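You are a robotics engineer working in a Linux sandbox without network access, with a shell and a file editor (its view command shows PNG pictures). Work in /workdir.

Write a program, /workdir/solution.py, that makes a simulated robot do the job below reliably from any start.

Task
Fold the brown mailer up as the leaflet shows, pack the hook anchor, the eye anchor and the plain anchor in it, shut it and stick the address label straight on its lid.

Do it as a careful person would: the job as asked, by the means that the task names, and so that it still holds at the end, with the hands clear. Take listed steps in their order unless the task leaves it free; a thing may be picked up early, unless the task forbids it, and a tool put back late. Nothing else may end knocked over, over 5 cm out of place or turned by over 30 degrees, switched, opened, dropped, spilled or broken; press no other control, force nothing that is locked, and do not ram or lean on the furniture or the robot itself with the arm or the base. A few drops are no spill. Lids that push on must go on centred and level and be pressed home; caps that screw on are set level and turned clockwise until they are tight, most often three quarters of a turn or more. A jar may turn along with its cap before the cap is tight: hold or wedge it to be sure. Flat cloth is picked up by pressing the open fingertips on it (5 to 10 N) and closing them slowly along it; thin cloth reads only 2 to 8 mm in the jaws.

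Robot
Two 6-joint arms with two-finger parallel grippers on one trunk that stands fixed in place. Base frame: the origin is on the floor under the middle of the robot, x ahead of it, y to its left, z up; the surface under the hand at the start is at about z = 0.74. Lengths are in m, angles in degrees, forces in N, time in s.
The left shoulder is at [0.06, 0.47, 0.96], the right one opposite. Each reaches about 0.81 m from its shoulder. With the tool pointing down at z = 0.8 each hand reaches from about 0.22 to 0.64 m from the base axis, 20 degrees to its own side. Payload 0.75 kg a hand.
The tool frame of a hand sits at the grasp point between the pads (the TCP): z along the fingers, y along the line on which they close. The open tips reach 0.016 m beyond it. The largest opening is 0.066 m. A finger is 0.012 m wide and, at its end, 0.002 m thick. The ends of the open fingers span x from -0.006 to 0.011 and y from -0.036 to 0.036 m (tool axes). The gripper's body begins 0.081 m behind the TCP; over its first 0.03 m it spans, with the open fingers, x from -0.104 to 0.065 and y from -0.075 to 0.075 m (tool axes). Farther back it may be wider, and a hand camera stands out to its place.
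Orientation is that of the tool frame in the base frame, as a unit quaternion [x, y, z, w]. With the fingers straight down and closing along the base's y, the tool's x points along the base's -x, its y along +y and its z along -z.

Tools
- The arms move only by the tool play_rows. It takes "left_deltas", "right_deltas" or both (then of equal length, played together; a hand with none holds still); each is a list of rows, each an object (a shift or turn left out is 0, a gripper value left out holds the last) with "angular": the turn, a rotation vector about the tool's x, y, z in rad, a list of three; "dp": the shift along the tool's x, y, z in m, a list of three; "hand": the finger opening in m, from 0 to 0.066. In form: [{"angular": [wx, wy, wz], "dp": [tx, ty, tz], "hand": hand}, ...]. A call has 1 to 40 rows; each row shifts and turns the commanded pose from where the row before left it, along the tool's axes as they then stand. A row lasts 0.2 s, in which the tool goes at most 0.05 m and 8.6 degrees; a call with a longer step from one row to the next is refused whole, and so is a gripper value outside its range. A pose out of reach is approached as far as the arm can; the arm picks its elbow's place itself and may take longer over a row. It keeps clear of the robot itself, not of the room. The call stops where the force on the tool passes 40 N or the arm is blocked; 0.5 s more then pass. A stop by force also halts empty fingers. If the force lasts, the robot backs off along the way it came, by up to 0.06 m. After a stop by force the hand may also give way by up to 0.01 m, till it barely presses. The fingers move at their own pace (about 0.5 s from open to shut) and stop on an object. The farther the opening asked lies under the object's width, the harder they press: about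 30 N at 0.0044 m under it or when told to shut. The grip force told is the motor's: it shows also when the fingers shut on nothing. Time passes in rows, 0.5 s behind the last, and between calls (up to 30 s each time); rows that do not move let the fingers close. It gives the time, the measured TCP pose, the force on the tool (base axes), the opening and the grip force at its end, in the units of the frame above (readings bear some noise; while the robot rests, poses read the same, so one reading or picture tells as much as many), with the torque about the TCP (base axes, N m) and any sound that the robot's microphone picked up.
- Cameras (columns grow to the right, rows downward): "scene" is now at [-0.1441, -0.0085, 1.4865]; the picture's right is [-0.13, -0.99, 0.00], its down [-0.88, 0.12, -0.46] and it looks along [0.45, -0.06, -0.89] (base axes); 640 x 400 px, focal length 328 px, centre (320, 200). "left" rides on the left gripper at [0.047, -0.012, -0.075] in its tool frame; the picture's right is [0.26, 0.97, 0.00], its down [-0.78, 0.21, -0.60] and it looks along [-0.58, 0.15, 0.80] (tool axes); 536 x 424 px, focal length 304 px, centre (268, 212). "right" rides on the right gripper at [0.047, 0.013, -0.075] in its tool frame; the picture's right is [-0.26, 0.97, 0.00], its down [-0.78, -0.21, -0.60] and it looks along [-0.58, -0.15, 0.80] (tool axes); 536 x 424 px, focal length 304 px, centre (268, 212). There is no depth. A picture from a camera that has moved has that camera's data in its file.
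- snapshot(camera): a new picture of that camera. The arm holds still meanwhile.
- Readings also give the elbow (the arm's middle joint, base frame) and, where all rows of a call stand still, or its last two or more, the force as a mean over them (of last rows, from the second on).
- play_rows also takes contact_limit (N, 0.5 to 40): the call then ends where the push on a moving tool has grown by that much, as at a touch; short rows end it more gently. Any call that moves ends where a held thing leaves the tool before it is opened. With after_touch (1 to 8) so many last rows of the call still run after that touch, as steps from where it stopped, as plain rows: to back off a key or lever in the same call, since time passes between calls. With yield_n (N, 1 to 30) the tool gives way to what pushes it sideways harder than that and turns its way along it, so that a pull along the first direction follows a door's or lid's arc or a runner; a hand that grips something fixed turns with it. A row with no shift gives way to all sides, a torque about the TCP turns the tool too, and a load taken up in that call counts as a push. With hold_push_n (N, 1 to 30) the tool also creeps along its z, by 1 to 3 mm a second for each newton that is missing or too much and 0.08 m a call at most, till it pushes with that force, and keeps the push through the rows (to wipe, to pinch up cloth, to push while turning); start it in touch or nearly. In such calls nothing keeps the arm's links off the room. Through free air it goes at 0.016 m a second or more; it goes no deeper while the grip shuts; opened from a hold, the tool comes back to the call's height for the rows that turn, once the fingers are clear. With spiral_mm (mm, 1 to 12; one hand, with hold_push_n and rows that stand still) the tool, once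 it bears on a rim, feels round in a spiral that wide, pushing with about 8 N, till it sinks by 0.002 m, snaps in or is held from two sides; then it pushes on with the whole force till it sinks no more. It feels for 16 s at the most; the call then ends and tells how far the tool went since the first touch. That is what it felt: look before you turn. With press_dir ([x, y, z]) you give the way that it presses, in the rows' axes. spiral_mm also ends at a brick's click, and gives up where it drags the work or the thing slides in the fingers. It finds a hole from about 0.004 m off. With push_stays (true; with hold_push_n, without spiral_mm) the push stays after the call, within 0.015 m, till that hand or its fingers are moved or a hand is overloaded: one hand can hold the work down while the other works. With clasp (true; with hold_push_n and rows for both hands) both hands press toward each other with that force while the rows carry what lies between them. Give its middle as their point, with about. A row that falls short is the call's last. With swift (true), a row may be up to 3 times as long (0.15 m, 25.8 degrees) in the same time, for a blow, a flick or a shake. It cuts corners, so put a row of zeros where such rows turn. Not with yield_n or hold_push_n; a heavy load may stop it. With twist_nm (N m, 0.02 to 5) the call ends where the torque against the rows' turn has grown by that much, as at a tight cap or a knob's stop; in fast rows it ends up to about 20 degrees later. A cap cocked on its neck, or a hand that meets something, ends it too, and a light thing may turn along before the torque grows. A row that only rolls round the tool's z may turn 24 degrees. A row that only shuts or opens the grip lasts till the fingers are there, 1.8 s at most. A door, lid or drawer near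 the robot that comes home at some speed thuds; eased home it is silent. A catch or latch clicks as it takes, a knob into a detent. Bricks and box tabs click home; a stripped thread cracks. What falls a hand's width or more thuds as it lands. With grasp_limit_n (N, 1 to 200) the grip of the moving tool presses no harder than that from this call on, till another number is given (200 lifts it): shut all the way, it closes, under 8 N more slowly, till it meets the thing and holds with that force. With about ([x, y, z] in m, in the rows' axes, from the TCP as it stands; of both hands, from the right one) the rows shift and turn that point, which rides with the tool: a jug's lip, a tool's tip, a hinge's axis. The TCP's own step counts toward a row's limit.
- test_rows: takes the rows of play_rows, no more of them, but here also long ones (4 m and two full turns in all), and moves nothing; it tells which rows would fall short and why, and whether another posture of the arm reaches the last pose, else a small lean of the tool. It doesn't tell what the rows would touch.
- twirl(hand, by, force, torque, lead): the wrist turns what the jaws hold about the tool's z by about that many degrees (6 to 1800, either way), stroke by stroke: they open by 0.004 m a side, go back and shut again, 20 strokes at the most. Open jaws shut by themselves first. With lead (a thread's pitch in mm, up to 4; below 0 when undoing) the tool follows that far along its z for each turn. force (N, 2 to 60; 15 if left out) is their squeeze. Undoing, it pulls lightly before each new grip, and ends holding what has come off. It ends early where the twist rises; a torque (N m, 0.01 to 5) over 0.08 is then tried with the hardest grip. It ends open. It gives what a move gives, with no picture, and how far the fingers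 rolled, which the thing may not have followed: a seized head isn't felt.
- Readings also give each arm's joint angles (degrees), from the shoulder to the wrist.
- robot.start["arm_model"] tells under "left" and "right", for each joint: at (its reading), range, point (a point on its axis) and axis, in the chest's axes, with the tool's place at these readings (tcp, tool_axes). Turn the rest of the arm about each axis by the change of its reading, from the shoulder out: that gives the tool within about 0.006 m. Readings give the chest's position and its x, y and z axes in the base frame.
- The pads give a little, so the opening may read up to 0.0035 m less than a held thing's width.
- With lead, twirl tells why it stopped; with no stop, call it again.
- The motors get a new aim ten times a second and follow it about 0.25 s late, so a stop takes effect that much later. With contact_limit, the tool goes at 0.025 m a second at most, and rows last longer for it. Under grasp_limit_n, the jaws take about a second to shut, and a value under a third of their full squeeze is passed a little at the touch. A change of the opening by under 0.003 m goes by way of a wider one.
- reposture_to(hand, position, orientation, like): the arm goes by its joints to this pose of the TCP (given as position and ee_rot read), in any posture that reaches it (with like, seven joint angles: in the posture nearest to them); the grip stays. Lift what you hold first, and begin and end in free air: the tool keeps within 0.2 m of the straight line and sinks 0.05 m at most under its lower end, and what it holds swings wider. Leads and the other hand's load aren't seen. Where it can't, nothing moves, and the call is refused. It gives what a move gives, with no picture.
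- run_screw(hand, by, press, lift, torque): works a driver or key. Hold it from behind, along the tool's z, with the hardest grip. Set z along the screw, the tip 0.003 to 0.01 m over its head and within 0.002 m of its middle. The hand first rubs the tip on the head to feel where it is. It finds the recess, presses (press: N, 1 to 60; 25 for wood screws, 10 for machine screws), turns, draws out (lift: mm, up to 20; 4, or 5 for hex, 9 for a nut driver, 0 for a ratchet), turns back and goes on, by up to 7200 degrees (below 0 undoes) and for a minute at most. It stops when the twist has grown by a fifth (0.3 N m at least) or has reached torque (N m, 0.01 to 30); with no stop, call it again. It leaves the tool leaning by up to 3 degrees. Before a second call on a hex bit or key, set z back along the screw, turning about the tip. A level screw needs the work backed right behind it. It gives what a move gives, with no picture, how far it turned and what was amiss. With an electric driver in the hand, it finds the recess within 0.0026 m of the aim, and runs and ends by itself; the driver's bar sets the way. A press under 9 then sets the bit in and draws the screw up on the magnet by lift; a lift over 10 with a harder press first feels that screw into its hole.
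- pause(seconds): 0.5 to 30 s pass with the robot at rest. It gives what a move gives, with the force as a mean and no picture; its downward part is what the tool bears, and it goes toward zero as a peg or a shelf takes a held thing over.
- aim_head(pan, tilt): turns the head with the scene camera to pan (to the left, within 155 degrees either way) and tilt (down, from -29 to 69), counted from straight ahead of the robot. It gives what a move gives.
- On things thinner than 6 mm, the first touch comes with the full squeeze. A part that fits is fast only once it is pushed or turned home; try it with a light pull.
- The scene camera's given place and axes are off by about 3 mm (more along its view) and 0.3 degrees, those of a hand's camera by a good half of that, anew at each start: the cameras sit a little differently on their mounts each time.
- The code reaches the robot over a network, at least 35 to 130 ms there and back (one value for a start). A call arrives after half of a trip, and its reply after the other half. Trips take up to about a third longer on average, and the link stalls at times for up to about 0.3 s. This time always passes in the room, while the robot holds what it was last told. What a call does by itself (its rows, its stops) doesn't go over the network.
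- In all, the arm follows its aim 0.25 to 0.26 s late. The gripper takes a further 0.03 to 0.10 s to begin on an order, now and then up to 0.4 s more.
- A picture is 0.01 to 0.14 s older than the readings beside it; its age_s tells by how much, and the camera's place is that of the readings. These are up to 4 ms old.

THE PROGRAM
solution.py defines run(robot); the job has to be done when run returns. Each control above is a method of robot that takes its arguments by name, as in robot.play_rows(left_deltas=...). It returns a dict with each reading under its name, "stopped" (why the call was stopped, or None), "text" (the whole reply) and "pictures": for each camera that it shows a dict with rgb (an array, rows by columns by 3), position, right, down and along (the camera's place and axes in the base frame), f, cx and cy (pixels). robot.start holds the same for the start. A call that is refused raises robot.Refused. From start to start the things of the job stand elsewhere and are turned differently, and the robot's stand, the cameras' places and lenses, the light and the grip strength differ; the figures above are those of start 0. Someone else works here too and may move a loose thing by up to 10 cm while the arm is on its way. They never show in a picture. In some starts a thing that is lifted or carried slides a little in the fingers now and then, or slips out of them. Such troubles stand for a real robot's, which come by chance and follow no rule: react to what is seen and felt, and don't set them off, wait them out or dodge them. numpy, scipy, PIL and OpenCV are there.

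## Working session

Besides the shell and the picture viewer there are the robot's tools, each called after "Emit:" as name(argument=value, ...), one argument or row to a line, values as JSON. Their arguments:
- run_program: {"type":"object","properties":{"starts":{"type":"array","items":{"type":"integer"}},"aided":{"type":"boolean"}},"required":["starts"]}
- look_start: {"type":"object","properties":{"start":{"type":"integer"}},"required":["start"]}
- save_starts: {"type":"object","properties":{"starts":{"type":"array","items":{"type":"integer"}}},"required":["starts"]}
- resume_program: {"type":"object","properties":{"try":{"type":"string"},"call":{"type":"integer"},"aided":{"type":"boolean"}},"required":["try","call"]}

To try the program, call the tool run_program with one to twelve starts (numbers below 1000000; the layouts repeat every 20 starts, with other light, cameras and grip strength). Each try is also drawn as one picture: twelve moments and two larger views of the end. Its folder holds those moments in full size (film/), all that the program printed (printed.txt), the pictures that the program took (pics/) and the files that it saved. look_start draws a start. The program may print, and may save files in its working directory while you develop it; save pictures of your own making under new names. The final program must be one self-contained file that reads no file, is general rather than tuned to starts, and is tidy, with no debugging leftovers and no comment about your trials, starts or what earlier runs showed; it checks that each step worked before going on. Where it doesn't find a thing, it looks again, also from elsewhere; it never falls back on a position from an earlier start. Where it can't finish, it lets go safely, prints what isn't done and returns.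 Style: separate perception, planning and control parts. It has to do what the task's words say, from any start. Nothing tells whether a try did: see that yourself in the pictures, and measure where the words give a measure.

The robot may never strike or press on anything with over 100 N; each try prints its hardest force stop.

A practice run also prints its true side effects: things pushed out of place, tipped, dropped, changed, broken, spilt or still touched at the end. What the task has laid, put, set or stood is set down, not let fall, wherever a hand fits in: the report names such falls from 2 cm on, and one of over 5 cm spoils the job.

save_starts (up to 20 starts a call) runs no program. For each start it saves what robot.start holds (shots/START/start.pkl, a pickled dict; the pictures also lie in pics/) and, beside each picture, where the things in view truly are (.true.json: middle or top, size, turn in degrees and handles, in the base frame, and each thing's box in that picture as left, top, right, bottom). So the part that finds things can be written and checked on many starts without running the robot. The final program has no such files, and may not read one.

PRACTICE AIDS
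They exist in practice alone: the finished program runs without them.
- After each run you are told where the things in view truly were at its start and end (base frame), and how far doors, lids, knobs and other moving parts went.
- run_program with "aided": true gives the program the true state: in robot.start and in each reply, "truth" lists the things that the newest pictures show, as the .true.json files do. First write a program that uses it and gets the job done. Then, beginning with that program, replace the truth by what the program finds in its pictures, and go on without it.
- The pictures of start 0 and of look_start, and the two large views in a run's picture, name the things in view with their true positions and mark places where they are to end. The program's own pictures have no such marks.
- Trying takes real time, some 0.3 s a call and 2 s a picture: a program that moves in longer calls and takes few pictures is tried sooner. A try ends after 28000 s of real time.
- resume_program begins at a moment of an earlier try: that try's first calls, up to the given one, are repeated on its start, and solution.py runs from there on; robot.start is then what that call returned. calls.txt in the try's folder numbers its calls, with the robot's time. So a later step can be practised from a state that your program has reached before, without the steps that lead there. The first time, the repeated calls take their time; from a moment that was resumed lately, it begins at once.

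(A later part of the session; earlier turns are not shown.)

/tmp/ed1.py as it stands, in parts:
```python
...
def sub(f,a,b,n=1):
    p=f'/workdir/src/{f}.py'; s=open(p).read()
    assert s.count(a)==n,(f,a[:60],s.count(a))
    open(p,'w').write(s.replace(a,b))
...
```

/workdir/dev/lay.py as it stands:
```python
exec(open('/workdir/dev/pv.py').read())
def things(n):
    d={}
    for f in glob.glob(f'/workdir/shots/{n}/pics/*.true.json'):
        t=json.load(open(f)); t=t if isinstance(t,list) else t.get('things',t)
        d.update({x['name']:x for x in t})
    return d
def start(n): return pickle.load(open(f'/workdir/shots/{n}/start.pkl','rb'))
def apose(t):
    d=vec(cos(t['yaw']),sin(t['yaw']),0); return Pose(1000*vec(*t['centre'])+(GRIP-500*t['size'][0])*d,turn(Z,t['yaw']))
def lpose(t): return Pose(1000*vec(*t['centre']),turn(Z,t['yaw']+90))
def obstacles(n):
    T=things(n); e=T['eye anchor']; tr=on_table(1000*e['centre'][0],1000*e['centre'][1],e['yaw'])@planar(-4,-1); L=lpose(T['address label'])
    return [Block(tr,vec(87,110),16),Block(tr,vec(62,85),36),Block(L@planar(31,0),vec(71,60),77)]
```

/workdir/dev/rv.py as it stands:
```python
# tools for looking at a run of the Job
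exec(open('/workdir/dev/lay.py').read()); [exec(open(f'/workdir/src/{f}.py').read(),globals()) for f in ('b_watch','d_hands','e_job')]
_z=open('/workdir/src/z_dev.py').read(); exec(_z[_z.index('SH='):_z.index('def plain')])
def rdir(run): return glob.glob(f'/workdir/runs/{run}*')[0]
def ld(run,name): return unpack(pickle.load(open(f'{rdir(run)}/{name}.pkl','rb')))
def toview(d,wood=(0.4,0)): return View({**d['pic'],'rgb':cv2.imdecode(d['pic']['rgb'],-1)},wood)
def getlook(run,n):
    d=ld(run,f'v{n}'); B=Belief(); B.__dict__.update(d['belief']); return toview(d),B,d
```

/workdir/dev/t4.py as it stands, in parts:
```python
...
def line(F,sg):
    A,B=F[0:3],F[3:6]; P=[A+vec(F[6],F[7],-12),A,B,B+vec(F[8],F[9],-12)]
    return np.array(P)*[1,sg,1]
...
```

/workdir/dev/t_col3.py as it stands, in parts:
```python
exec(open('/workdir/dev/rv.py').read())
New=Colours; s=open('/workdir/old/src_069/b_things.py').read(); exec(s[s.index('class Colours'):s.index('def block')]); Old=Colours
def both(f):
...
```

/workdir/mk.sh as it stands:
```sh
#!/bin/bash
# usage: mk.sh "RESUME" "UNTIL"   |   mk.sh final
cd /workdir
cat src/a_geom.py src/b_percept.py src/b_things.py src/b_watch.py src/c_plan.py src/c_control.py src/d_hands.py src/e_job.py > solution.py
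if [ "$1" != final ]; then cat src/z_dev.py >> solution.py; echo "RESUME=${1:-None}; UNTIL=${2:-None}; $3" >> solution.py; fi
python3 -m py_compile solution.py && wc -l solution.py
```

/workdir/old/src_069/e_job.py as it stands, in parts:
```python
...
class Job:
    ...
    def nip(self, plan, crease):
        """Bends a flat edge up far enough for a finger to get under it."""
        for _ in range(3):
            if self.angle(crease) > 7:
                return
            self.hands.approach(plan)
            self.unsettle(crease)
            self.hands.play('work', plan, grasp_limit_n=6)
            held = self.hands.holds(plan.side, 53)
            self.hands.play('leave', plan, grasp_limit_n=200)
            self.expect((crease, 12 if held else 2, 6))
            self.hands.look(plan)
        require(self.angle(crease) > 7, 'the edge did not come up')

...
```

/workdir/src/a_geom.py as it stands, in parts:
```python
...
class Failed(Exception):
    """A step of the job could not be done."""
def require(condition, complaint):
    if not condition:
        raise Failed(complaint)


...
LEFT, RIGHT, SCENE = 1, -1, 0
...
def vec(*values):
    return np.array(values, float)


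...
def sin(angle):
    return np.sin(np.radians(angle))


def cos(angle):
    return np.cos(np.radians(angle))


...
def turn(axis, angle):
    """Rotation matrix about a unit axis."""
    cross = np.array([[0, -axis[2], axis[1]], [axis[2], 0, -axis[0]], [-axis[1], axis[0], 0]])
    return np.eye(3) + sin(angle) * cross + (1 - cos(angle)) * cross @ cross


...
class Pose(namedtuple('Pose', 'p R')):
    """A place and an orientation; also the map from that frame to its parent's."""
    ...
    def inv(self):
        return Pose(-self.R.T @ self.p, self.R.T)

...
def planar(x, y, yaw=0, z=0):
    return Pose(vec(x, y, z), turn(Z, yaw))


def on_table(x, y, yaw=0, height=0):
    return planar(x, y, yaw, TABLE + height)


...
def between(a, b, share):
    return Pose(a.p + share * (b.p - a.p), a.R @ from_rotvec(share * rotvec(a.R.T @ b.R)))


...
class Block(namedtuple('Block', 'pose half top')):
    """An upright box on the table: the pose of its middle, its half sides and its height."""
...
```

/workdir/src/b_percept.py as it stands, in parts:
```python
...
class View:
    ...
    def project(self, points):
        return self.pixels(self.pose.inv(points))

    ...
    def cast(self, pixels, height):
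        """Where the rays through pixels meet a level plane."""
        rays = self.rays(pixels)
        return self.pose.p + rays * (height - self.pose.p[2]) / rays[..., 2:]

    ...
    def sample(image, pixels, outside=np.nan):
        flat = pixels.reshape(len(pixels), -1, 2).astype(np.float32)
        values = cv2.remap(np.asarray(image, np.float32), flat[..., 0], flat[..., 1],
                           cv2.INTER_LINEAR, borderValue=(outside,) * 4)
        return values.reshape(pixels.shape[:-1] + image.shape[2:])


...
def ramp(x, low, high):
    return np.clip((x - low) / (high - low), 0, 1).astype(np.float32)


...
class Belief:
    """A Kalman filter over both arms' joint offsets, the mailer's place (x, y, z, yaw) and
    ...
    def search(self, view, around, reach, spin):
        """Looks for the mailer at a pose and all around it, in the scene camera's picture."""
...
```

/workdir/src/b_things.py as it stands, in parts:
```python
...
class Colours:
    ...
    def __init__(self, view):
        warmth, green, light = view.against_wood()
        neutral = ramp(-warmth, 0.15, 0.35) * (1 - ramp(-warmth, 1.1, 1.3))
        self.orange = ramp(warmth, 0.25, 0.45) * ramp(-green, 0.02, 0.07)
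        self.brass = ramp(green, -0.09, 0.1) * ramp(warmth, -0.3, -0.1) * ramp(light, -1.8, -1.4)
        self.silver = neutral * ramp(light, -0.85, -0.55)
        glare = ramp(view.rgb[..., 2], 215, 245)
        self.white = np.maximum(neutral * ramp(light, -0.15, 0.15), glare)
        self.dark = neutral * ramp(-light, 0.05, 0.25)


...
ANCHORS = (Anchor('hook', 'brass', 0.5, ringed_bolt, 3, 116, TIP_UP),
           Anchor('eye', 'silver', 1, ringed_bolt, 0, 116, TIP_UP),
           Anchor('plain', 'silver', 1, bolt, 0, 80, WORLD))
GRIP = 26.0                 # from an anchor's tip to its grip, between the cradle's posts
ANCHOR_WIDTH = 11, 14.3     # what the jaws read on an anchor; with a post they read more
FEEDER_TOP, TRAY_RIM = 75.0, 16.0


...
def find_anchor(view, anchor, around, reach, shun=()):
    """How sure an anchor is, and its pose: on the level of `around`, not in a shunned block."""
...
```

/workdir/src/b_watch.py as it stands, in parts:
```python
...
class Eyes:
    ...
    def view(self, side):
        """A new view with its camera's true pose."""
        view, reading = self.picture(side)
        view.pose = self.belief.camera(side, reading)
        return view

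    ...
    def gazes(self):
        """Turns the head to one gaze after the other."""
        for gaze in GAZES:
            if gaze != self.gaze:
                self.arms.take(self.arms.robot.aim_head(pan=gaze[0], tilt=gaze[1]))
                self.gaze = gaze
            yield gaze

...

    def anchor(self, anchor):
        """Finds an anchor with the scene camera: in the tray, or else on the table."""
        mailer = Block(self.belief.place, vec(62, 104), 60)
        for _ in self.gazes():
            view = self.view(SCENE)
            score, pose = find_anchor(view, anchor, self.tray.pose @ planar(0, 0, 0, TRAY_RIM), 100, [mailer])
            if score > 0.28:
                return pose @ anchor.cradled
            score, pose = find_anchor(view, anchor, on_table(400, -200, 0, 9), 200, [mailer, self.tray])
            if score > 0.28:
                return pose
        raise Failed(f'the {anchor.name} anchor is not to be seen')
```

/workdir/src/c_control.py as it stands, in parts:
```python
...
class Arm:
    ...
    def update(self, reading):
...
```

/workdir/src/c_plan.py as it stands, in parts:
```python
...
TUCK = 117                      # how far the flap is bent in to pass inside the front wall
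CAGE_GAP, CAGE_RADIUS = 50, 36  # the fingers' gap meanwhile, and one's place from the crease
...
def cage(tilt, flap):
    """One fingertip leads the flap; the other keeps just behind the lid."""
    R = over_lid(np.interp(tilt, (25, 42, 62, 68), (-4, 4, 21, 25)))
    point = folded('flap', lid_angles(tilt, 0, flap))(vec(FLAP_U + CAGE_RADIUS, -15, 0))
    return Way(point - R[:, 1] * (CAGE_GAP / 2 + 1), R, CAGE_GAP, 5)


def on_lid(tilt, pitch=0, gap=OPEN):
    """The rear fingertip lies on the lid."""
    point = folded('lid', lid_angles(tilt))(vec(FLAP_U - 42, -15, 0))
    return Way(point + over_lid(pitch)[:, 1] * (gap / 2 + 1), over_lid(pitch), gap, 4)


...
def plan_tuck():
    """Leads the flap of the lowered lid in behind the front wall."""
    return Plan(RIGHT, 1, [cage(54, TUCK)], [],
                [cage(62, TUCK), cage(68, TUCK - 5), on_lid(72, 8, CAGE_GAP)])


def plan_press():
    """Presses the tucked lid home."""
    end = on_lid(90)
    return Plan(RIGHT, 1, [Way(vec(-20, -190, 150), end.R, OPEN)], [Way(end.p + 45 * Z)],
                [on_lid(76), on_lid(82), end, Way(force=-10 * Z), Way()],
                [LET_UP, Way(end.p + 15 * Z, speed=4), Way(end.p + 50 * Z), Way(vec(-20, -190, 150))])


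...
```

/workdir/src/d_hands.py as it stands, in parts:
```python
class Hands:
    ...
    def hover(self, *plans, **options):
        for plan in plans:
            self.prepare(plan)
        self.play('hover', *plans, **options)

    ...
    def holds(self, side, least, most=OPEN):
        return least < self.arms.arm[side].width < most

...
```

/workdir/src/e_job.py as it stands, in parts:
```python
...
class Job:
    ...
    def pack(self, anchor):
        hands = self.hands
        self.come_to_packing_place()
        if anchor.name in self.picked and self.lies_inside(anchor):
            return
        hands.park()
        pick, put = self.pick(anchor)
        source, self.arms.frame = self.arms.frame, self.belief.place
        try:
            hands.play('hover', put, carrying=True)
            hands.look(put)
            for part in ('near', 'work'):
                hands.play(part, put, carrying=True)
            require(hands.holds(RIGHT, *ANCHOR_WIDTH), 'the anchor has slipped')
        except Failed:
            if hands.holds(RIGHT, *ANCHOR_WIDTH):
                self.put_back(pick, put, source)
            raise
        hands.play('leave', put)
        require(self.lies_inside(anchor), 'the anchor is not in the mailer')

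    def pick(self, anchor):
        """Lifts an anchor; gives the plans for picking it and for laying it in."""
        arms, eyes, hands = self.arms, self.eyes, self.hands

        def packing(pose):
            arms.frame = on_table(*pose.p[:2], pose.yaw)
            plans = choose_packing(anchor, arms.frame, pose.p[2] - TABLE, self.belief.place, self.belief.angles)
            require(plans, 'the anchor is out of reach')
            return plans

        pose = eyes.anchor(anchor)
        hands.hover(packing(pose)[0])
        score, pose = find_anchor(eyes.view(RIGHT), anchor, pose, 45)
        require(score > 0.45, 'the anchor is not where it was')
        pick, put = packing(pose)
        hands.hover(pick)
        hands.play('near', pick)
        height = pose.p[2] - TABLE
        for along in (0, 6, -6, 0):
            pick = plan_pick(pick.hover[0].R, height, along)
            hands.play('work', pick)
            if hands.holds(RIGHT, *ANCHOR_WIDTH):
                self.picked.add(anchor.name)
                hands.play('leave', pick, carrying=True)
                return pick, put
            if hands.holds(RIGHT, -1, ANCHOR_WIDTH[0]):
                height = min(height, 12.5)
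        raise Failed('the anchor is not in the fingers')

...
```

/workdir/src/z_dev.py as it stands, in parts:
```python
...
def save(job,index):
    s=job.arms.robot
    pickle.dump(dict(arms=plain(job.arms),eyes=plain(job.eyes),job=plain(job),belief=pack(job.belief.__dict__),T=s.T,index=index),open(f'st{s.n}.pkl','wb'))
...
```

```bash
cd /workdir; cat > /tmp/e71.py <<'E'
exec(open('/tmp/ed1.py').read())
sub('b_things','self.silver = neutral * ramp(light, -0.85, -0.55)','self.silver = ramp(-warmth, 0, 0.3) * not_blue * ramp(light, -0.85, -0.55)')
sub('b_things','        neutral = ramp(-warmth, 0.15, 0.35) * (1 - ramp(-warmth, 1.1, 1.3))\n','        not_blue = 1 - ramp(-warmth, 1.1, 1.3)\n        neutral = ramp(-warmth, 0.15, 0.35) * not_blue\n')
sub('b_things',"ANCHOR_WIDTH = 11, 14.3     # what the jaws read on an anchor; with a post they read more\n","ANCHOR_WIDTH = 11, 14.3     # what the jaws read on an anchor; with a post they read more\nANCHOR_THINNEST = 6         # what they read at least while they still hold any part of it\n")
sub('c_plan','[cage(62, TUCK), cage(68, TUCK - 5), on_lid(72, 8, CAGE_GAP)]','[cage(62, TUCK), cage(68, TUCK - 5), cage(71.5, TUCK - 8), on_lid(75, 8, CAGE_GAP)]')
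sub('c_plan','[on_lid(76), on_lid(82), end,','[on_lid(77), on_lid(83), end,')
sub('e_job',"require(hands.holds(RIGHT, *ANCHOR_WIDTH), 'the anchor has slipped')","require(hands.holds(RIGHT, ANCHOR_THINNEST), 'the anchor has slipped')")
sub('e_job',"            if hands.holds(RIGHT, *ANCHOR_WIDTH):\n                self.put_back","            if hands.holds(RIGHT, ANCHOR_THINNEST):\n                self.put_back")
sub('e_job',"""        hands.hover(packing(pose)[0])
        score, pose = find_anchor(eyes.view(RIGHT), anchor, pose, 45)
        require(score > 0.45, 'the anchor is not where it was')
""","""        for _ in range(3):
            hands.hover(packing(pose)[0])
            expected, (score, pose) = pose, find_anchor(eyes.view(RIGHT), anchor, pose, 100)
            require(score > 0.45, 'the anchor is not where it was')
            if np.linalg.norm(pose.p - expected.p) < 25:
                break
""")
sub('e_job','for along in (0, 6, -6, 0):','for along in (0, -3, 3, -6, 7, 0):')
E
cat /tmp/ed1.py; python3 /tmp/e71.py; grep -n "def hand_points" -A14 src/a_geom.py; grep -n "FINGER_SLICES =" -A4 src/*.py
```

```text
import re
def sub(f,a,b,n=1):
    p=f'/workdir/src/{f}.py'; s=open(p).read()
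    assert s.count(a)==n,(f,a[:60],s.count(a))
    open(p,'w').write(s.replace(a,b))
def between(f,a,b,new):
    p=f'/workdir/src/{f}.py'; s=open(p).read()
    i=s.index(a); j=s.index(b,i) if b else len(s)
    open(p,'w').write(s[:i]+new+s[j:])
234:def hand_points(gap):
235-    """Points all over a hand, from its fingertips."""
236-    slices = [(-5 - 0.36 * s, 5 + 0.36 * s, gap / 2 + 2 + 0.46 * s, s) for s in range(0, 61, 12)]
237-    slices += [(-34, 25, 75, 92), (-34, 25, 75, 122), (-106, -30, 35, 100), (-106, -30, 35, 150),
238-               (25, 60, 25, 80), (-34, 30, 45, 170)]
239-    return np.array([(x, y, -s) for low, high, half, s in slices
240-                     for x in np.linspace(low, high, 3) for y in np.linspace(-half, half, 5)])
241-
242-
243-# ======================================================================================
244-# The mailer
245-# ======================================================================================
246-
247-CARD = 3.0
248-WALL_U, EAR_V, SIDE_V, WING_V = 56.5, 95.0, 98.3, 87.0     # creases of the flat blank
src/b_percept.py:7:FINGER_SLICES = (((-5.5, 5.5), (0, 2), -0.5), ((-10, 7.5), (0, 7), 12), ((-22, 16), (2, 19), 45),
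src/b_percept.py-8-                 ((-30, 20), (4, 38), 62), ((-30, 20), (6, 46), 85))
src/b_percept.py-9-TABLE_SPOTS = np.mgrid[210:621:10, -450:451:10, TABLE:TABLE + 1].reshape(3, -1).T
src/b_percept.py-10-
src/b_percept.py-11-
```

```bash
cd /workdir; cat > /tmp/e72.py <<'E'
exec(open('/tmp/ed1.py').read())
sub('e_job',"""            expected, (score, pose) = pose, find_anchor(eyes.view(RIGHT), anchor, pose, 100)
            require(score > 0.45, 'the anchor is not where it was')
""","""            expected, pose = pose, eyes.anchor_near(anchor, pose)
""")
between('b_watch','    def anchor(self, anchor):',None,'''    def mailer_block(self):
        return Block(self.belief.place, vec(62, 104), 60)

    def anchor(self, anchor):
        """Finds an anchor with the scene camera: in the tray, or else on the table."""
        rim, table = self.tray.pose @ planar(0, 0, 0, TRAY_RIM), on_table(400, -200, 0, 9)
        for _ in self.gazes():
            view = self.view(SCENE)
            score, pose = find_anchor(view, anchor, rim, 100, [self.mailer_block()])
            if score > 0.28:
                return pose @ anchor.cradled
            score, pose = find_anchor(view, anchor, table, 200, [self.mailer_block(), self.tray])
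            if score > 0.28:
                return pose
        raise Failed(f'the {anchor.name} anchor is not to be seen')

    def anchor_near(self, anchor, expected):
        """Finds an anchor with the right hand's camera, near a pose and at its height."""
        view = self.view(RIGHT)
        score, pose = find_anchor(view, anchor, expected, 100, [self.mailer_block()])
        require(score > 0.45, 'the anchor is not where it was')
        return Pose(view.cast(view.project(pose.p), expected.p[2]),
                    turn(Z, pose.yaw - expected.yaw) @ expected.R)
''')
E
python3 /tmp/e72.py; grep -n "def yaw" -A4 src/a_geom.py
cat > /tmp/a4.py <<'E'
exec(open('/workdir/dev/rv.py').read())
import os,re as _re,time
for D in sorted(glob.glob('runs/070_start*')+glob.glob('runs/069_start*')):
    run=os.path.basename(D); txt=open(D+'/printed.txt').read(); o=run
    for A in ANCHORS:
        m=_re.search(r'## (\d+) pack the %s anchor.*?(\d+) find_anchor.*?(\d+) find_anchor (\S+).*?(\d+) find_anchor (\S+)'%A.name,txt,_re.S)
        if not m: continue
        st=ld(run,'st'+m[1]); B=Belief(); B.__dict__.update(st['belief']); blk=Block(B.place,vec(62,104),60)
        for n,side,reach in ((m[2],SCENE,100),(m[3],RIGHT,100),(m[5],RIGHT,70)):
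            d=ld(run,'f'+n); v=toview(d,st['eyes']['wood'][side]); v.pose=d['pose']; a=d['args']; t0=time.time()
            shun=[blk] if reach==100 else (a[3] if len(a)>3 else [])
            sc,p=find_anchor(v,A,a[1],reach,shun)
            t=d['T'][A.name+' anchor']; dd=vec(cos(t['yaw']),sin(t['yaw']),0); tp=Pose(1000*vec(*t['centre'])+(GRIP-A.length/2)*dd,turn(Z,t['yaw'])); e=tp.inv@p
            o+=' %.2f(%.0f,%.0f)'%(sc,*e.p[:2])
        o+=' |'
    print(o,flush=True)
E
OMP_NUM_THREADS=1 python3 /tmp/a4.py
```

```text
100:    def yaw(self):
101-        return atan2(self.R[1, 0], self.R[0, 0])
102-
103-
104-WORLD = Pose(np.zeros(3), np.eye(3))
069_start200 0.72(5,4) 1.42(3,4) 0.63(3,3) | 0.65(4,5) 0.84(3,5) 0.68(-4,3) | 0.75(1,3) 0.86(3,4) 0.86(-2,4) |
069_start203 0.60(2,1) 1.48(1,-1) 0.71(-0,-4) | 0.56(4,2) 0.84(1,0) 0.65(-4,-3) | 0.55(-0,-0) 0.83(-0,-0) 0.60(14,-37) |
069_start213
069_start214 0.84(4,0) 1.45(-3,-4) 0.70(-0,-5) | 0.62(2,3) 0.85(-2,-1) 0.82(-7,-5) | 0.73(0,1) 0.89(-10,0) 0.03(117,-18) |
069_start218 0.72(6,-2) 1.52(4,-1) 0.91(2,0) | 0.61(5,1) 0.84(4,1) 0.72(1,1) | 0.70(4,-0) 0.84(4,1) 0.83(2,1) |
069_start401 0.72(7,-7) 1.46(4,-8) 0.76(2,-6) | 0.57(4,-4) 0.82(3,-6) 0.58(-2,-6) | 0.67(2,-6) 0.81(2,-6) 0.57(11,-35) |
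069_start405 0.79(-1,3) 1.46(1,-0) 0.68(2,-2) | 0.72(-5,5) 0.90(-4,-1) 0.07(-41,-379) | 0.77(-2,3) 0.92(-1,-1) 0.85(-3,-2) |
069_start406 0.67(4,-6) 1.47(-0,-6) 0.67(0,-7) | 0.59(3,-4) 0.84(1,-5) 0.72(-4,-6) | 0.72(-0,-5) 0.85(0,-5) 0.87(-2,-6) |
069_start410
069_start411 0.71(8,-5) 1.42(1,-6) 0.74(1,-6) | 0.58(4,-2) 0.84(2,-5) 0.68(-3,-5) | 0.66(1,-4) 0.84(2,-5) 0.82(-2,-6) |
069_start412 0.70(5,-2) 1.50(1,-5) 0.71(-0,-3) | 0.61(2,1) 0.84(2,-2) 0.71(-3,-4) | 0.68(3,-2) 0.87(-3,-4) 0.87(-2,-4) |
069_start415 0.73(3,-5) 1.53(-2,-4) 0.71(-2,-5) | 0.59(1,-3) 0.85(-2,-3) 0.77(-6,-4) | 0.67(-1,-6) 0.84(-7,-3) 0.75(1,-30) |
070_start420 0.88(9,3) 1.51(4,3) 0.76(4,2) | 0.65(7,5) 0.85(3,2) 0.74(-3,3) | 0.73(6,3) 0.87(3,1) 0.85(-0,3) |
070_start421 0.61(7,-6) 1.42(4,-8) 0.66(3,-5) | 0.56(5,-3) 0.83(4,-5) 0.61(-1,-5) | 0.67(4,-6) 0.83(4,-6) 0.69(0,-5) |
070_start422 0.67(4,-5) 1.47(0,-3) 0.75(-0,-5) | 0.52(2,-4) 0.84(0,-3) 0.63(-5,-3) | 0.68(1,-5) 0.87(-3,-2) 0.58(4,-41) |
070_start424 0.73(6,-2) 1.40(0,-4) 0.68(-2,-2) | 0.62(2,0) 0.83(-0,-2) 0.61(-6,-4) | 0.72(-1,-2) 0.84(-1,-3) 0.59(-4,-3) |
070_start426 0.70(7,-7) 1.44(1,-5) 0.88(-0,-6) | 0.61(4,-3) 0.84(2,-3) 0.65(-3,-6) | 0.67(0,-5) 0.83(1,-4) 0.79(-3,-7) |
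070_start427 0.65(-2,-6) 1.51(-2,-4) 0.70(-1,-7) | 0.57(1,-4) 0.85(-1,-4) 0.73(-6,-8) | 0.65(-3,-7) 0.87(-2,-5) 0.80(-4,-7) |
070_start428 0.69(5,2) 1.48(2,3) 0.77(3,4) | 0.55(6,4) 0.84(4,3) 0.71(-3,4) | 0.64(5,4) 0.85(3,3) 0.84(2,4) |
070_start429 0.75(6,-6) 1.51(-1,-8) 0.69(0,-9) | 0.56(5,-2) 0.86(-2,-9) 0.66(-3,-9) | 0.64(1,-4) 0.88(-2,-9) 0.80(-2,-8) |
070_start430 0.69(9,-0) 1.49(4,1) 0.67(5,0) | 0.56(7,3) 0.85(4,1) 0.64(-0,0) | 0.72(4,1) 0.86(3,1) 0.74(1,0) |
070_start433 0.50(9,2) 1.41(1,1) 0.85(3,1) | 0.47(6,5) 0.80(-0,0) 0.43(-292,-77) | 0.58(332,67) 0.78(287,70) 0.78(-14,37) |
070_start434 0.75(5,-2) 1.41(-3,-5) 0.71(-1,-5) | 0.64(2,1) 0.84(-2,-1) 0.62(-5,-5) | 0.70(-0,-1) 0.86(-3,-2) 0.67(-3,-4) |
070_start436 0.51(7,-2) 1.32(11,-3) 0.72(6,4) | 0.60(1,-2) 0.83(9,-1) 0.73(3,5) | 0.69(1,1) 0.89(8,-1) 0.84(5,5) |
```

```bash
cd /workdir; cat > /tmp/e73.py <<'E'
exec(open('/tmp/ed1.py').read())
sub('b_things','self.silver = ramp(-warmth, 0, 0.3) * not_blue * ramp(light, -0.85, -0.55)','''tinge = 0.25 * cv2.GaussianBlur(self.orange, (0, 0), 3)     # the tray's, on thin things in it
        self.silver = ramp(tinge - warmth, 0.15, 0.35) * not_blue * ramp(light, -0.85, -0.55)''')
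E
python3 /tmp/e73.py; OMP_NUM_THREADS=1 python3 /tmp/a4.py | cut -c1-12,48-140 | grep -v 'start[0-9]*$'
cat > /tmp/a5.py <<'E'
exec(open('/workdir/dev/rv.py').read())
import os,re as _re
from PIL import Image
ims=[]
for run in ('069_start415','069_start214','069_start412','069_start411','070_start434','070_start430','070_start422','070_start436'):
    txt=open(f'runs/{run}/printed.txt').read(); A=ANCHORS[2]
    m=_re.search(r'## (\d+) pack the %s anchor.*?(\d+) find_anchor.*?(\d+) find_anchor (\S+)'%A.name,txt,_re.S)
    st=ld(run,'st'+m[1]); d=ld(run,'f'+m[3]); v=toview(d,st['eyes']['wood'][RIGHT]); v.pose=d['pose']
    sc,p=find_anchor(v,A,d['args'][1],100)
    g=np.stack(np.meshgrid(np.arange(-50,70,.33),np.arange(-25,25,.33),[0],indexing='ij'),-1)[:,:,0]
    im=v.sample(v.rgb,v.project(p(g)),0).astype(np.uint8).transpose(1,0,2).copy()
    for x in (-26,-6,6,34,45,55): cv2.line(im,(int((x+50)/.33),0),(int((x+50)/.33),25 if abs(x)>6 else 150),(0,255,0),1)
    cv2.putText(im,run,(2,145),0,.4,(255,255,255)); ims.append(im)
Image.fromarray(np.vstack([np.hstack(ims[:4]),np.hstack(ims[4:])])).save('/tmp/a1.png')
E
OMP_NUM_THREADS=1 python3 /tmp/a5.py
```

```text
069_start20067(4,5) 0.84(3,5) 0.87(-3,3) | 0.76(1,3) 0.84(3,4) 0.86(-1,4) |
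069_start203 0.58(4,2) 0.83(1,1) 0.87(-4,-3) | 0.57(-0,-0) 0.81(-0,-0) 0.85(14,-37) |
069_start214| 0.65(1,3) 0.84(-2,-1) 0.85(-6,-5) | 0.75(-1,1) 0.86(-10,0) 0.03(117,-18) |
069_start2180.64(4,1) 0.83(4,1) 0.86(1,1) | 0.73(4,-0) 0.83(5,1) 0.82(2,1) |
069_start401 0.59(5,-4) 0.81(4,-5) 0.85(-1,-6) | 0.70(2,-6) 0.79(2,-5) 0.83(11,-34) |
069_start405 0.73(-5,5) 0.89(-4,-1) 0.01(-43,-366) | 0.78(-2,3) 0.92(-1,-1) 0.87(-3,-2) |
069_start406| 0.61(4,-4) 0.83(1,-5) 0.87(-4,-6) | 0.74(-1,-5) 0.84(0,-5) 0.86(-2,-6) |
069_start411 0.59(4,-2) 0.82(2,-5) 0.87(-3,-5) | 0.68(1,-4) 0.81(2,-4) 0.83(-2,-6) |
069_start412| 0.63(2,1) 0.84(2,-2) 0.87(-3,-4) | 0.70(3,-2) 0.84(-3,-4) 0.86(-2,-4) |
069_start415 | 0.62(1,-3) 0.84(-2,-3) 0.87(-6,-4) | 0.70(-1,-7) 0.82(-5,-3) 0.85(1,-30) |
070_start42067(7,5) 0.84(3,2) 0.87(-3,2) | 0.74(6,3) 0.85(3,1) 0.84(-0,3) |
070_start421 0.58(5,-4) 0.82(4,-4) 0.86(-0,-5) | 0.69(3,-6) 0.81(4,-5) 0.87(0,-5) |
070_start422| 0.55(2,-4) 0.83(0,-3) 0.87(-5,-3) | 0.71(-0,-5) 0.84(-3,-2) 0.81(4,-41) |
070_start424| 0.64(2,-0) 0.82(0,-2) 0.86(-5,-4) | 0.75(-1,-2) 0.82(-1,-3) 0.85(-3,-3) |
070_start426| 0.63(4,-3) 0.83(2,-3) 0.88(-3,-6) | 0.69(-1,-6) 0.81(1,-4) 0.83(-2,-7) |
070_start427) | 0.59(1,-4) 0.84(-1,-4) 0.87(-6,-8) | 0.67(-3,-7) 0.85(-2,-5) 0.80(-4,-7) |
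070_start42857(6,4) 0.83(4,3) 0.87(-2,3) | 0.64(4,4) 0.83(3,3) 0.86(2,3) |
070_start429| 0.58(6,-3) 0.86(-2,-9) 0.87(-2,-9) | 0.68(2,-4) 0.87(-2,-9) 0.85(-2,-8) |
070_start430.58(7,2) 0.84(4,1) 0.86(1,0) | 0.77(4,1) 0.85(3,1) 0.84(1,0) |
070_start43349(6,5) 0.79(1,0) 0.57(-292,-76) | 0.61(332,67) 0.74(287,70) 0.89(-0,1) |
070_start434 | 0.65(3,1) 0.83(-2,-1) 0.88(-5,-5) | 0.72(-1,-1) 0.84(-3,-2) 0.88(-2,-4) |
070_start436 0.62(1,-2) 0.84(9,-1) 0.86(4,5) | 0.70(1,1) 0.86(8,-1) 0.83(5,5) |
```

View /tmp/a1.png

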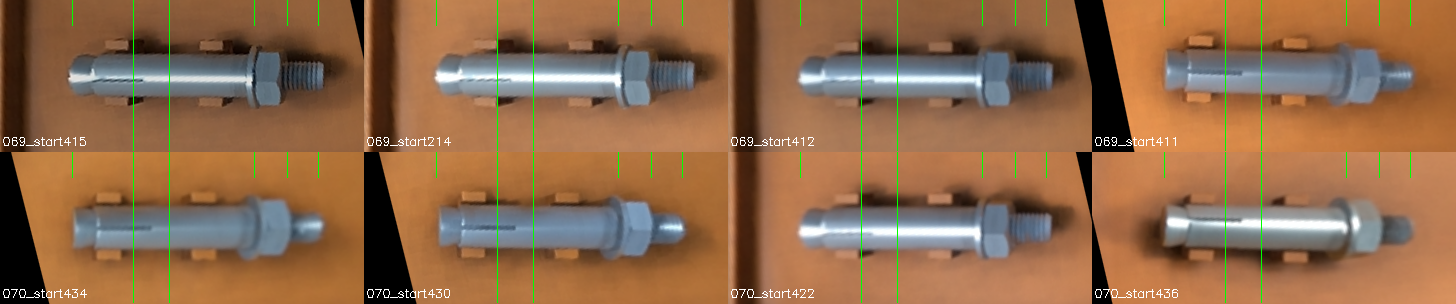

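```bash
cd /workdir; ./mk.sh None None "MISS=False; SPLIT={('tuck_flap','work',4):[2,3]}"; FIRST=8 OMP_NUM_THREADS=1 timeout 550 python3 dev/dry2.py 400 3 2>&1 | tail -5
```

```text
2737 solution.py
                                     ~~~~^^
  File "<string>", line 260, in pack
  File "<string>", line 288, in pick
  File "<string>", line 103, in anchor_near
AttributeError: 'NoneType' object has no attribute 'cast'
```

```bash
cd /workdir; grep -n "find_anchor\|def view\|\.view" dev/dry2.py
```

```text
65:    E.look=look; E.survey=survey; E.view=lambda side:None
67:    G=globals(); G['find_anchor']=lambda v,a,p,r,*k:(1,p); G['find_feeder']=lambda v,p,*a:p; G['find_label']=lambda v,p,*a:p@(LABEL_SPOT if a[0]==60 else WORLD)
```

```bash
cd /workdir; sed -i 's/E.view=lambda side:None/E.view=lambda side:None; E.anchor_near=lambda a,p:p/' dev/dry2.py; FIRST=8 OMP_NUM_THREADS=1 timeout 550 python3 dev/dry2.py 400 3 5 2>&1 | tail -5
```

```text
    card base finger 4 pack the eye anchor|pack:272|leave|right [-12.  24.   8.] 
    card front finger 6 pack the eye anchor|pack:272|leave|right [-12.  24.   8.] 
    card lid rail 6 pack the eye anchor|pack:272|leave|right [-12.  24.   8.] 
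    card base finger 2 pack the plain anchor|pack:272|leave|right [ 8. 39.  8.] 
    card flap rail -7 shut the lid|tuck_flap:394<shut_lid:372|hover|right [-14. -15.  95.] 
```

Emit:
run_program(
  starts=[443,445,451,452,455,457,458,459,440,449,453,454],
  aided=true,
)

```text
start 443: the program ran to its end; ended at 1154 s after 400 calls; force stops 0; side effects: none; picture: runs/071_start443/film.png
truly, at the start (base frame, m): brown mailer middle [0.285, -0.124, 0.741], turned -71.0 degrees; hook anchor middle [0.452, -0.336, 0.755], turned -99.0 degrees; brown mailer inside top [0.289, -0.122, 0.743], turned -71.0 degrees; eye anchor middle [0.517, -0.345, 0.755], turned -99.0 degrees; plain anchor middle [0.585, -0.337, 0.756], turned -99.0 degrees; address label middle [0.383, 0.292, 0.815], turned -90.0 degrees; brown mailer right inner wall middle [0.348, -0.305, 0.741], turned to 0.0 degrees (shut 90.0, open 0.0); brown mailer right wall top middle [0.337, -0.275, 0.741], turned to 0.0 degrees (shut 90.0, open 0.0); brown mailer left back ear middle [0.325, 0.017, 0.741], turned to 0.0 degrees (shut 90.0, open 0.0); brown mailer left wall top middle [0.232, 0.027, 0.741], turned to 0.0 degrees (shut 90.0, open 0.0); brown mailer left outer wall middle [0.243, -0.003, 0.741], turned to -0.0 degrees (shut 90.0, open 0.0); brown mailer left inner wall middle [0.222, 0.057, 0.741], turned to 0.0 degrees (shut 90.0, open 0.0); brown mailer right outer wall middle [0.327, -0.244, 0.741], turned to -0.0 degrees (shut 90.0, open 0.0); brown mailer left lid wing middle [0.41, 0.035, 0.741], turned to 0.0 degrees (shut 90.0, open 0.0); brown mailer right front ear middle [0.245, -0.264, 0.741], turned to -0.0 degrees (shut 90.0, open 0.0); orange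 sample tray middle [0.517, -0.342, 0.748], turned -99.0 degrees
truly, at the end (base frame, m): address label middle [0.383, -0.045, 0.799], turned -92.0 degrees; label feeder middle [0.426, 0.292, 0.777], turned -90.0 degrees; teal t-shirt middle [0.527, 0.469, 0.777]; orange sample tray middle [0.513, -0.342, 0.748], turned -99.0 degrees; blue shorts middle [0.532, -0.559, 0.772]; brown mailer right wall top middle [0.383, -0.122, 0.799], turned to 91.3 degrees (shut 90.0, open 0.0); brown mailer left wall top middle [0.391, 0.068, 0.8], turned to 82.0 degrees (shut 90.0, open 0.0)
truly, parts that move: brown mailer right inner wall turns from 90 (shut) to 0 (open) degrees: 0 at the start, 0 to 109.5 on the way, 87.9 at the end; brown mailer right wall top turns from 90 (shut) to 0 (open) degrees: 0 at the start, 0 to 91.5 on the way, 91.3 at the end; brown mailer left back ear turns from 90 (shut) to 0 (open) degrees: 0 at the start, -22.3 to 154.7 on the way, 89.5 at the end; brown mailer left wall top turns from 90 (shut) to 0 (open) degrees: 0 at the start, -0.2 to 82 on the way, 82 at the end; brown mailer left outer wall turns from 90 (shut) to 0 (open) degrees: -0 at the start, -1.8 to 90.4 on the way, 89.6 at the end; brown mailer left inner wall turns from 90 (shut) to 0 (open) degrees: 0 at the start, 0 to 109 on the way, 97.2 at the end; brown mailer right outer wall turns from 90 (shut) to 0 (open) degrees: -0 at the start, -0.2 to 90.4 on the way, 89.5 at the end; brown mailer left lid wing turns from 90 (shut) to 0 (open) degrees: 0 at the start, 0 to 172 on the way, 98.4 at the end
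00 [378. -48. 799.] err(-4.6,-3.4,0.5,0.8)
   on lid (array([ -2., -19.,   0.]), np.float64(0.7)) true [ -9. -18.  59.] 0.0 {'name': 'address label', 'centre': [0.383, -0.045, 0.799], 'size': [0.055, 0.08, 0.0], 'yaw': -92.0, 'tilt': 2, 'foot_top_z': [0.797, 0.801]}



                                                                                                                                                                                                                                                                                                                                                                                                                                                                                                                                                                                                                                                                                                                                                                                                                                                                                                                                                                                                                                                                                                                                                                                                                                                                                                                                                                                                                                                                                                                                                                                                                                                                                                                                                                                                                                                                                                                                                                                                                                                                                                                                                                                                                  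                                                                      
END 400 step 19/19 t=1154 []

start 445: the program ran to its end; ended at 1161 s after 406 calls; force stops 0; side effects: none; picture: runs/071_start445/film.png
truly, at the start (base frame, m): brown mailer middle [0.3, -0.077, 0.741], turned -81.0 degrees; hook anchor middle [0.305, -0.387, 0.755], turned -176.0 degrees; brown mailer inside top [0.304, -0.076, 0.743], turned -81.0 degrees; eye anchor middle [0.309, -0.452, 0.755], turned -176.0 degrees; plain anchor middle [0.333, -0.517, 0.756], turned -176.0 degrees; address label middle [0.382, 0.304, 0.815], turned -102.0 degrees; brown mailer left outer wall middle [0.279, 0.049, 0.741], turned to -0.0 degrees (shut 90.0, open 0.0); brown mailer left wall top middle [0.274, 0.081, 0.741], turned to 0.0 degrees (shut 90.0, open 0.0); brown mailer left back ear middle [0.364, 0.055, 0.741], turned to 0.0 degrees (shut 90.0, open 0.0); brown mailer front wall middle [0.216, -0.09, 0.741], turned to 0.0 degrees (shut 90.0, open 0.0); brown mailer back wall middle [0.384, -0.063, 0.741], turned to -0.0 degrees (shut 90.0, open 0.0); brown mailer left inner wall middle [0.269, 0.113, 0.741], turned to 0.0 degrees (shut 90.0, open 0.0); orange sample tray middle [0.313, -0.451, 0.748], turned -176.0 degrees; brown mailer right inner wall middle [0.33, -0.266, 0.741], turned to 0.0 degrees (shut 90.0, open 0.0); brown mailer left lid wing middle [0.451, 0.057, 0.741], turned to 0.0 degrees (shut 90.0, open 0.0); brown mailer lid middle [0.467, -0.05, 0.741], turned to -0.0 degrees (shut 90.0, open 0.0)
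truly, at the end (base frame, m): address label middle [0.384, -0.041, 0.799], turned -93.0 degrees; orange sample tray middle [0.313, -0.451, 0.748], turned -176.0 degrees; label feeder middle [0.424, 0.295, 0.777], turned -102.0 degrees; teal t-shirt middle [0.527, 0.469, 0.777]; blue shorts middle [0.532, -0.559, 0.772]; brown mailer right wall top middle [0.384, -0.119, 0.799], turned to 93.6 degrees (shut 90.0, open 0.0); brown mailer right inner wall middle [0.384, -0.115, 0.771], turned to 85.7 degrees (shut 90.0, open 0.0); brown mailer left wall top middle [0.394, 0.071, 0.8], turned to 83.2 degrees (shut 90.0, open 0.0); brown mailer left inner wall middle [0.393, 0.068, 0.772], turned to 96.0 degrees (shut 90.0, open 0.0)
truly, parts that move: brown mailer left outer wall turns from 90 (shut) to 0 (open) degrees: -0 at the start, -3.8 to 90.4 on the way, 89.6 at the end; brown mailer left wall top turns from 90 (shut) to 0 (open) degrees: 0 at the start, -0.2 to 83.3 on the way, 83.2 at the end; brown mailer left back ear turns from 90 (shut) to 0 (open) degrees: 0 at the start, -11.9 to 151.5 on the way, 89.5 at the end; brown mailer front wall turns from 90 (shut) to 0 (open) degrees: 0 at the start, 0 to 146.8 on the way, 86 at the end; brown mailer back wall turns from 90 (shut) to 0 (open) degrees: -0 at the start, -0.1 to 91.3 on the way, 91.3 at the end; brown mailer left inner wall turns from 90 (shut) to 0 (open) degrees: 0 at the start, 0 to 110.4 on the way, 96 at the end; brown mailer right inner wall turns from 90 (shut) to 0 (open) degrees: 0 at the start, 0 to 109.7 on the way, 85.7 at the end; brown mailer left lid wing turns from 90 (shut) to 0 (open) degrees: 0 at the start, 0 to 172 on the way, 98.5 at the end
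 [381. -46. 802.] err(-3.2,-4.8,3.2,0.3)
   on lid (array([ -3., -20.,   0.]), np.float64(-0.0)) true [ -9. -18.  59.] -1.0 {'name': 'address label', 'centre': [0.384, -0.041, 0.799], 'size': [0.055, 0.08, 0.0], 'yaw': -93.0, 'tilt': 2, 'foot_top_z': [0.797, 0.801]}



                                                                                                                                                                                                                                                                                                                                                                                                                                                                                                                                                                                                                                                                                                                                                                                                                                                                                                                                                                                                                                                                                                                                                                                                                                                                                                                                                                                                                                                                                                                                                                                                                                                                                                                                                                                                                                                                                                                                                                                                                                                                                                                                                                                                                  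                                                                      
END 406 step 19/19 t=1161 []

start 451: the program ran to its end; ended at 1154 s after 411 calls; force stops 0; side effects: none; picture: runs/071_start451/film.png
truly, at the start (base frame, m): brown mailer middle [0.325, 0.035, 0.741], turned -82.0 degrees; hook anchor middle [0.396, -0.319, 0.755], turned -90.0 degrees; brown mailer inside top [0.329, 0.036, 0.743], turned -82.0 degrees; eye anchor middle [0.461, -0.319, 0.755], turned -90.0 degrees; plain anchor middle [0.527, -0.3, 0.756], turned -90.0 degrees; address label middle [0.494, 0.303, 0.815], turned -85.0 degrees; orange sample tray middle [0.46, -0.315, 0.748], turned -90.0 degrees; blue shorts middle [0.582, -0.509, 0.772]; brown mailer front wall middle [0.241, 0.023, 0.741], turned to 0.0 degrees (shut 90.0, open 0.0); brown mailer right inner wall middle [0.352, -0.154, 0.741], turned to 0.0 degrees (shut 90.0, open 0.0); brown mailer left front ear middle [0.225, 0.142, 0.741], turned to -0.0 degrees (shut 90.0, open 0.0); brown mailer left outer wall middle [0.307, 0.162, 0.741], turned to -0.0 degrees (shut 90.0, open 0.0); brown mailer back wall middle [0.41, 0.048, 0.741], turned to -0.0 degrees (shut 90.0, open 0.0); brown mailer left wall top middle [0.303, 0.194, 0.741], turned to 0.0 degrees (shut 90.0, open 0.0); brown mailer right wall top middle [0.348, -0.123, 0.741], turned to 0.0 degrees (shut 90.0, open 0.0); brown mailer left back ear middle [0.392, 0.166, 0.741], turned to 0.0 degrees (shut 90.0, open 0.0)
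truly, at the end (base frame, m): address label middle [0.389, -0.05, 0.799], turned -90.0 degrees; orange sample tray middle [0.453, -0.316, 0.748], turned -89.0 degrees; label feeder middle [0.537, 0.307, 0.777], turned -85.0 degrees; teal t-shirt middle [0.577, 0.519, 0.777]; blue shorts middle [0.582, -0.509, 0.772]; brown mailer right wall top middle [0.395, -0.121, 0.8], turned to 85.9 degrees (shut 90.0, open 0.0); brown mailer right inner wall middle [0.395, -0.117, 0.771], turned to 93.3 degrees (shut 90.0, open 0.0); brown mailer left wall top middle [0.396, 0.07, 0.8], turned to 82.3 degrees (shut 90.0, open 0.0); brown mailer left inner wall middle [0.396, 0.066, 0.772], turned to 96.9 degrees (shut 90.0, open 0.0)
truly, parts that move: brown mailer front wall turns from 90 (shut) to 0 (open) degrees: 0 at the start, 0 to 147.8 on the way, 86.5 at the end; brown mailer right inner wall turns from 90 (shut) to 0 (open) degrees: 0 at the start, 0 to 110.1 on the way, 93.3 at the end; brown mailer left front ear turns from 90 (shut) to 0 (open) degrees: -0 at the start, -31.6 to 147.6 on the way, 89.5 at the end; brown mailer left outer wall turns from 90 (shut) to 0 (open) degrees: -0 at the start, -3.8 to 90.4 on the way, 89.6 at the end; brown mailer back wall turns from 90 (shut) to 0 (open) degrees: -0 at the start, -0 to 91.3 on the way, 91.3 at the end; brown mailer left wall top turns from 90 (shut) to 0 (open) degrees: 0 at the start, -0.2 to 82.3 on the way, 82.3 at the end; brown mailer right wall top turns from 90 (shut) to 0 (open) degrees: 0 at the start, 0 to 86 on the way, 85.9 at the end; brown mailer left back ear turns from 90 (shut) to 0 (open) degrees: 0 at the start, -24.3 to 152.1 on the way, 89.5 at the end
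.00 [385. -51. 801.] err(-3.6,-0.9,2.1,0.6)
   on lid (array([ -2., -24.,   0.]), np.float64(1.5)) true [ -7. -25.  59.] 0.0 {'name': 'address label', 'centre': [0.389, -0.05, 0.799], 'size': [0.055, 0.08, 0.0], 'yaw': -90.0, 'tilt': 2, 'foot_top_z': [0.797, 0.801]}



                                                                                                                                                                                                                                                                                                                                                                                                                                                                                                                                                                                                                                                                                                                                                                                                                                                                                                                                                                                                                                                                                                                                                                                                                                                                                                                                                                                                                                                                                                                                                                                                                                                                                                                                                                                                                                                                                                                                                                                                                                                                                                                                                                                                                  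                                                                      
END 411 step 19/19 t=1154 []

start 452: the program ran to its end; ended at 1075 s after 403 calls; force stops 0; side effects: none; picture: runs/071_start452/film.png
truly, at the start (base frame, m): brown mailer middle [0.31, 0.018, 0.741], turned -84.0 degrees; hook anchor middle [0.396, -0.319, 0.755], turned -90.0 degrees; brown mailer inside top [0.314, 0.019, 0.743], turned -84.0 degrees; eye anchor middle [0.461, -0.319, 0.755], turned -90.0 degrees; plain anchor middle [0.527, -0.3, 0.756], turned -90.0 degrees; address label middle [0.512, 0.29, 0.815], turned -96.0 degrees; brown mailer back wall middle [0.395, 0.028, 0.741], turned to -0.0 degrees (shut 90.0, open 0.0); brown mailer left back ear middle [0.38, 0.147, 0.741], turned to 0.0 degrees (shut 90.0, open 0.0); brown mailer left outer wall middle [0.296, 0.145, 0.741], turned to -0.0 degrees (shut 90.0, open 0.0); brown mailer left wall top middle [0.292, 0.177, 0.741], turned to 0.0 degrees (shut 90.0, open 0.0); orange sample tray middle [0.46, -0.315, 0.748], turned -90.0 degrees; brown mailer lid middle [0.478, 0.037, 0.741], turned to -0.0 degrees (shut 90.0, open 0.0); brown mailer front wall middle [0.225, 0.009, 0.741], turned to 0.0 degrees (shut 90.0, open 0.0); brown mailer left lid wing middle [0.467, 0.145, 0.741], turned to 0.0 degrees (shut 90.0, open 0.0); brown mailer left front ear middle [0.213, 0.128, 0.741], turned to -0.0 degrees (shut 90.0, open 0.0); brown mailer left inner wall middle [0.289, 0.209, 0.741], turned to 0.0 degrees (shut 90.0, open 0.0)
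truly, at the end (base frame, m): address label middle [0.392, -0.045, 0.799], turned -92.0 degrees; orange sample tray middle [0.457, -0.316, 0.748], turned -90.0 degrees; blue shorts middle [0.582, -0.509, 0.772]; teal t-shirt middle [0.577, 0.519, 0.777]; label feeder middle [0.555, 0.286, 0.777], turned -96.0 degrees; brown mailer right wall top middle [0.393, -0.121, 0.8], turned to 84.8 degrees (shut 90.0, open 0.0); brown mailer right inner wall middle [0.394, -0.117, 0.772], turned to 94.4 degrees (shut 90.0, open 0.0); brown mailer left wall top middle [0.4, 0.069, 0.8], turned to 89.1 degrees (shut 90.0, open 0.0); brown mailer left inner wall middle [0.399, 0.065, 0.771], turned to 90.2 degrees (shut 90.0, open 0.0)
truly, parts that move: brown mailer back wall turns from 90 (shut) to 0 (open) degrees: -0 at the start, -0.1 to 91.3 on the way, 91.3 at the end; brown mailer left back ear turns from 90 (shut) to 0 (open) degrees: 0 at the start, -24.6 to 159.1 on the way, 89.5 at the end; brown mailer left outer wall turns from 90 (shut) to 0 (open) degrees: -0 at the start, -3.3 to 90.4 on the way, 89.5 at the end; brown mailer left wall top turns from 90 (shut) to 0 (open) degrees: 0 at the start, -0.2 to 89.1 on the way, 89.1 at the end; brown mailer lid turns from 90 (shut) to 0 (open) degrees: -0 at the start, -1.5 to 91.1 on the way, 91.1 at the end; brown mailer front wall turns from 90 (shut) to 0 (open) degrees: 0 at the start, 0 to 147.1 on the way, 86.1 at the end; brown mailer left lid wing turns from 90 (shut) to 0 (open) degrees: 0 at the start, 0 to 172 on the way, 98.7 at the end; brown mailer left front ear turns from 90 (shut) to 0 (open) degrees: -0 at the start, -28.3 to 150.6 on the way, 89.5 at the end
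[388. -47. 802.] err(-4.3,-1.9,3.3,-0.3)
   on lid (array([ -3., -21.,   0.]), np.float64(-0.0)) true [-10. -19.  59.] -1.0 {'name': 'address label', 'centre': [0.392, -0.045, 0.799], 'size': [0.055, 0.08, 0.0], 'yaw': -92.0, 'tilt': 2, 'foot_top_z': [0.797, 0.801]}



                                                                                                                                                                                                                                                                                                                                                                                                                                                                                                                                                                                                                                                                                                                                                                                                                                                                                                                                                                                                                                                                                                                                                                                                                                                                                                                                                                                                                                                                                                                                                                                                                                                                                                                                                                                                                                                                                                                                                                                                                                                                                                                                                                                                                  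                                                                      
END 403 step 19/19 t=1075 []

start 455: the program ran to its end; ended at 1234 s after 454 calls; force stops 0; side effects: none; picture: runs/071_start455/film.png
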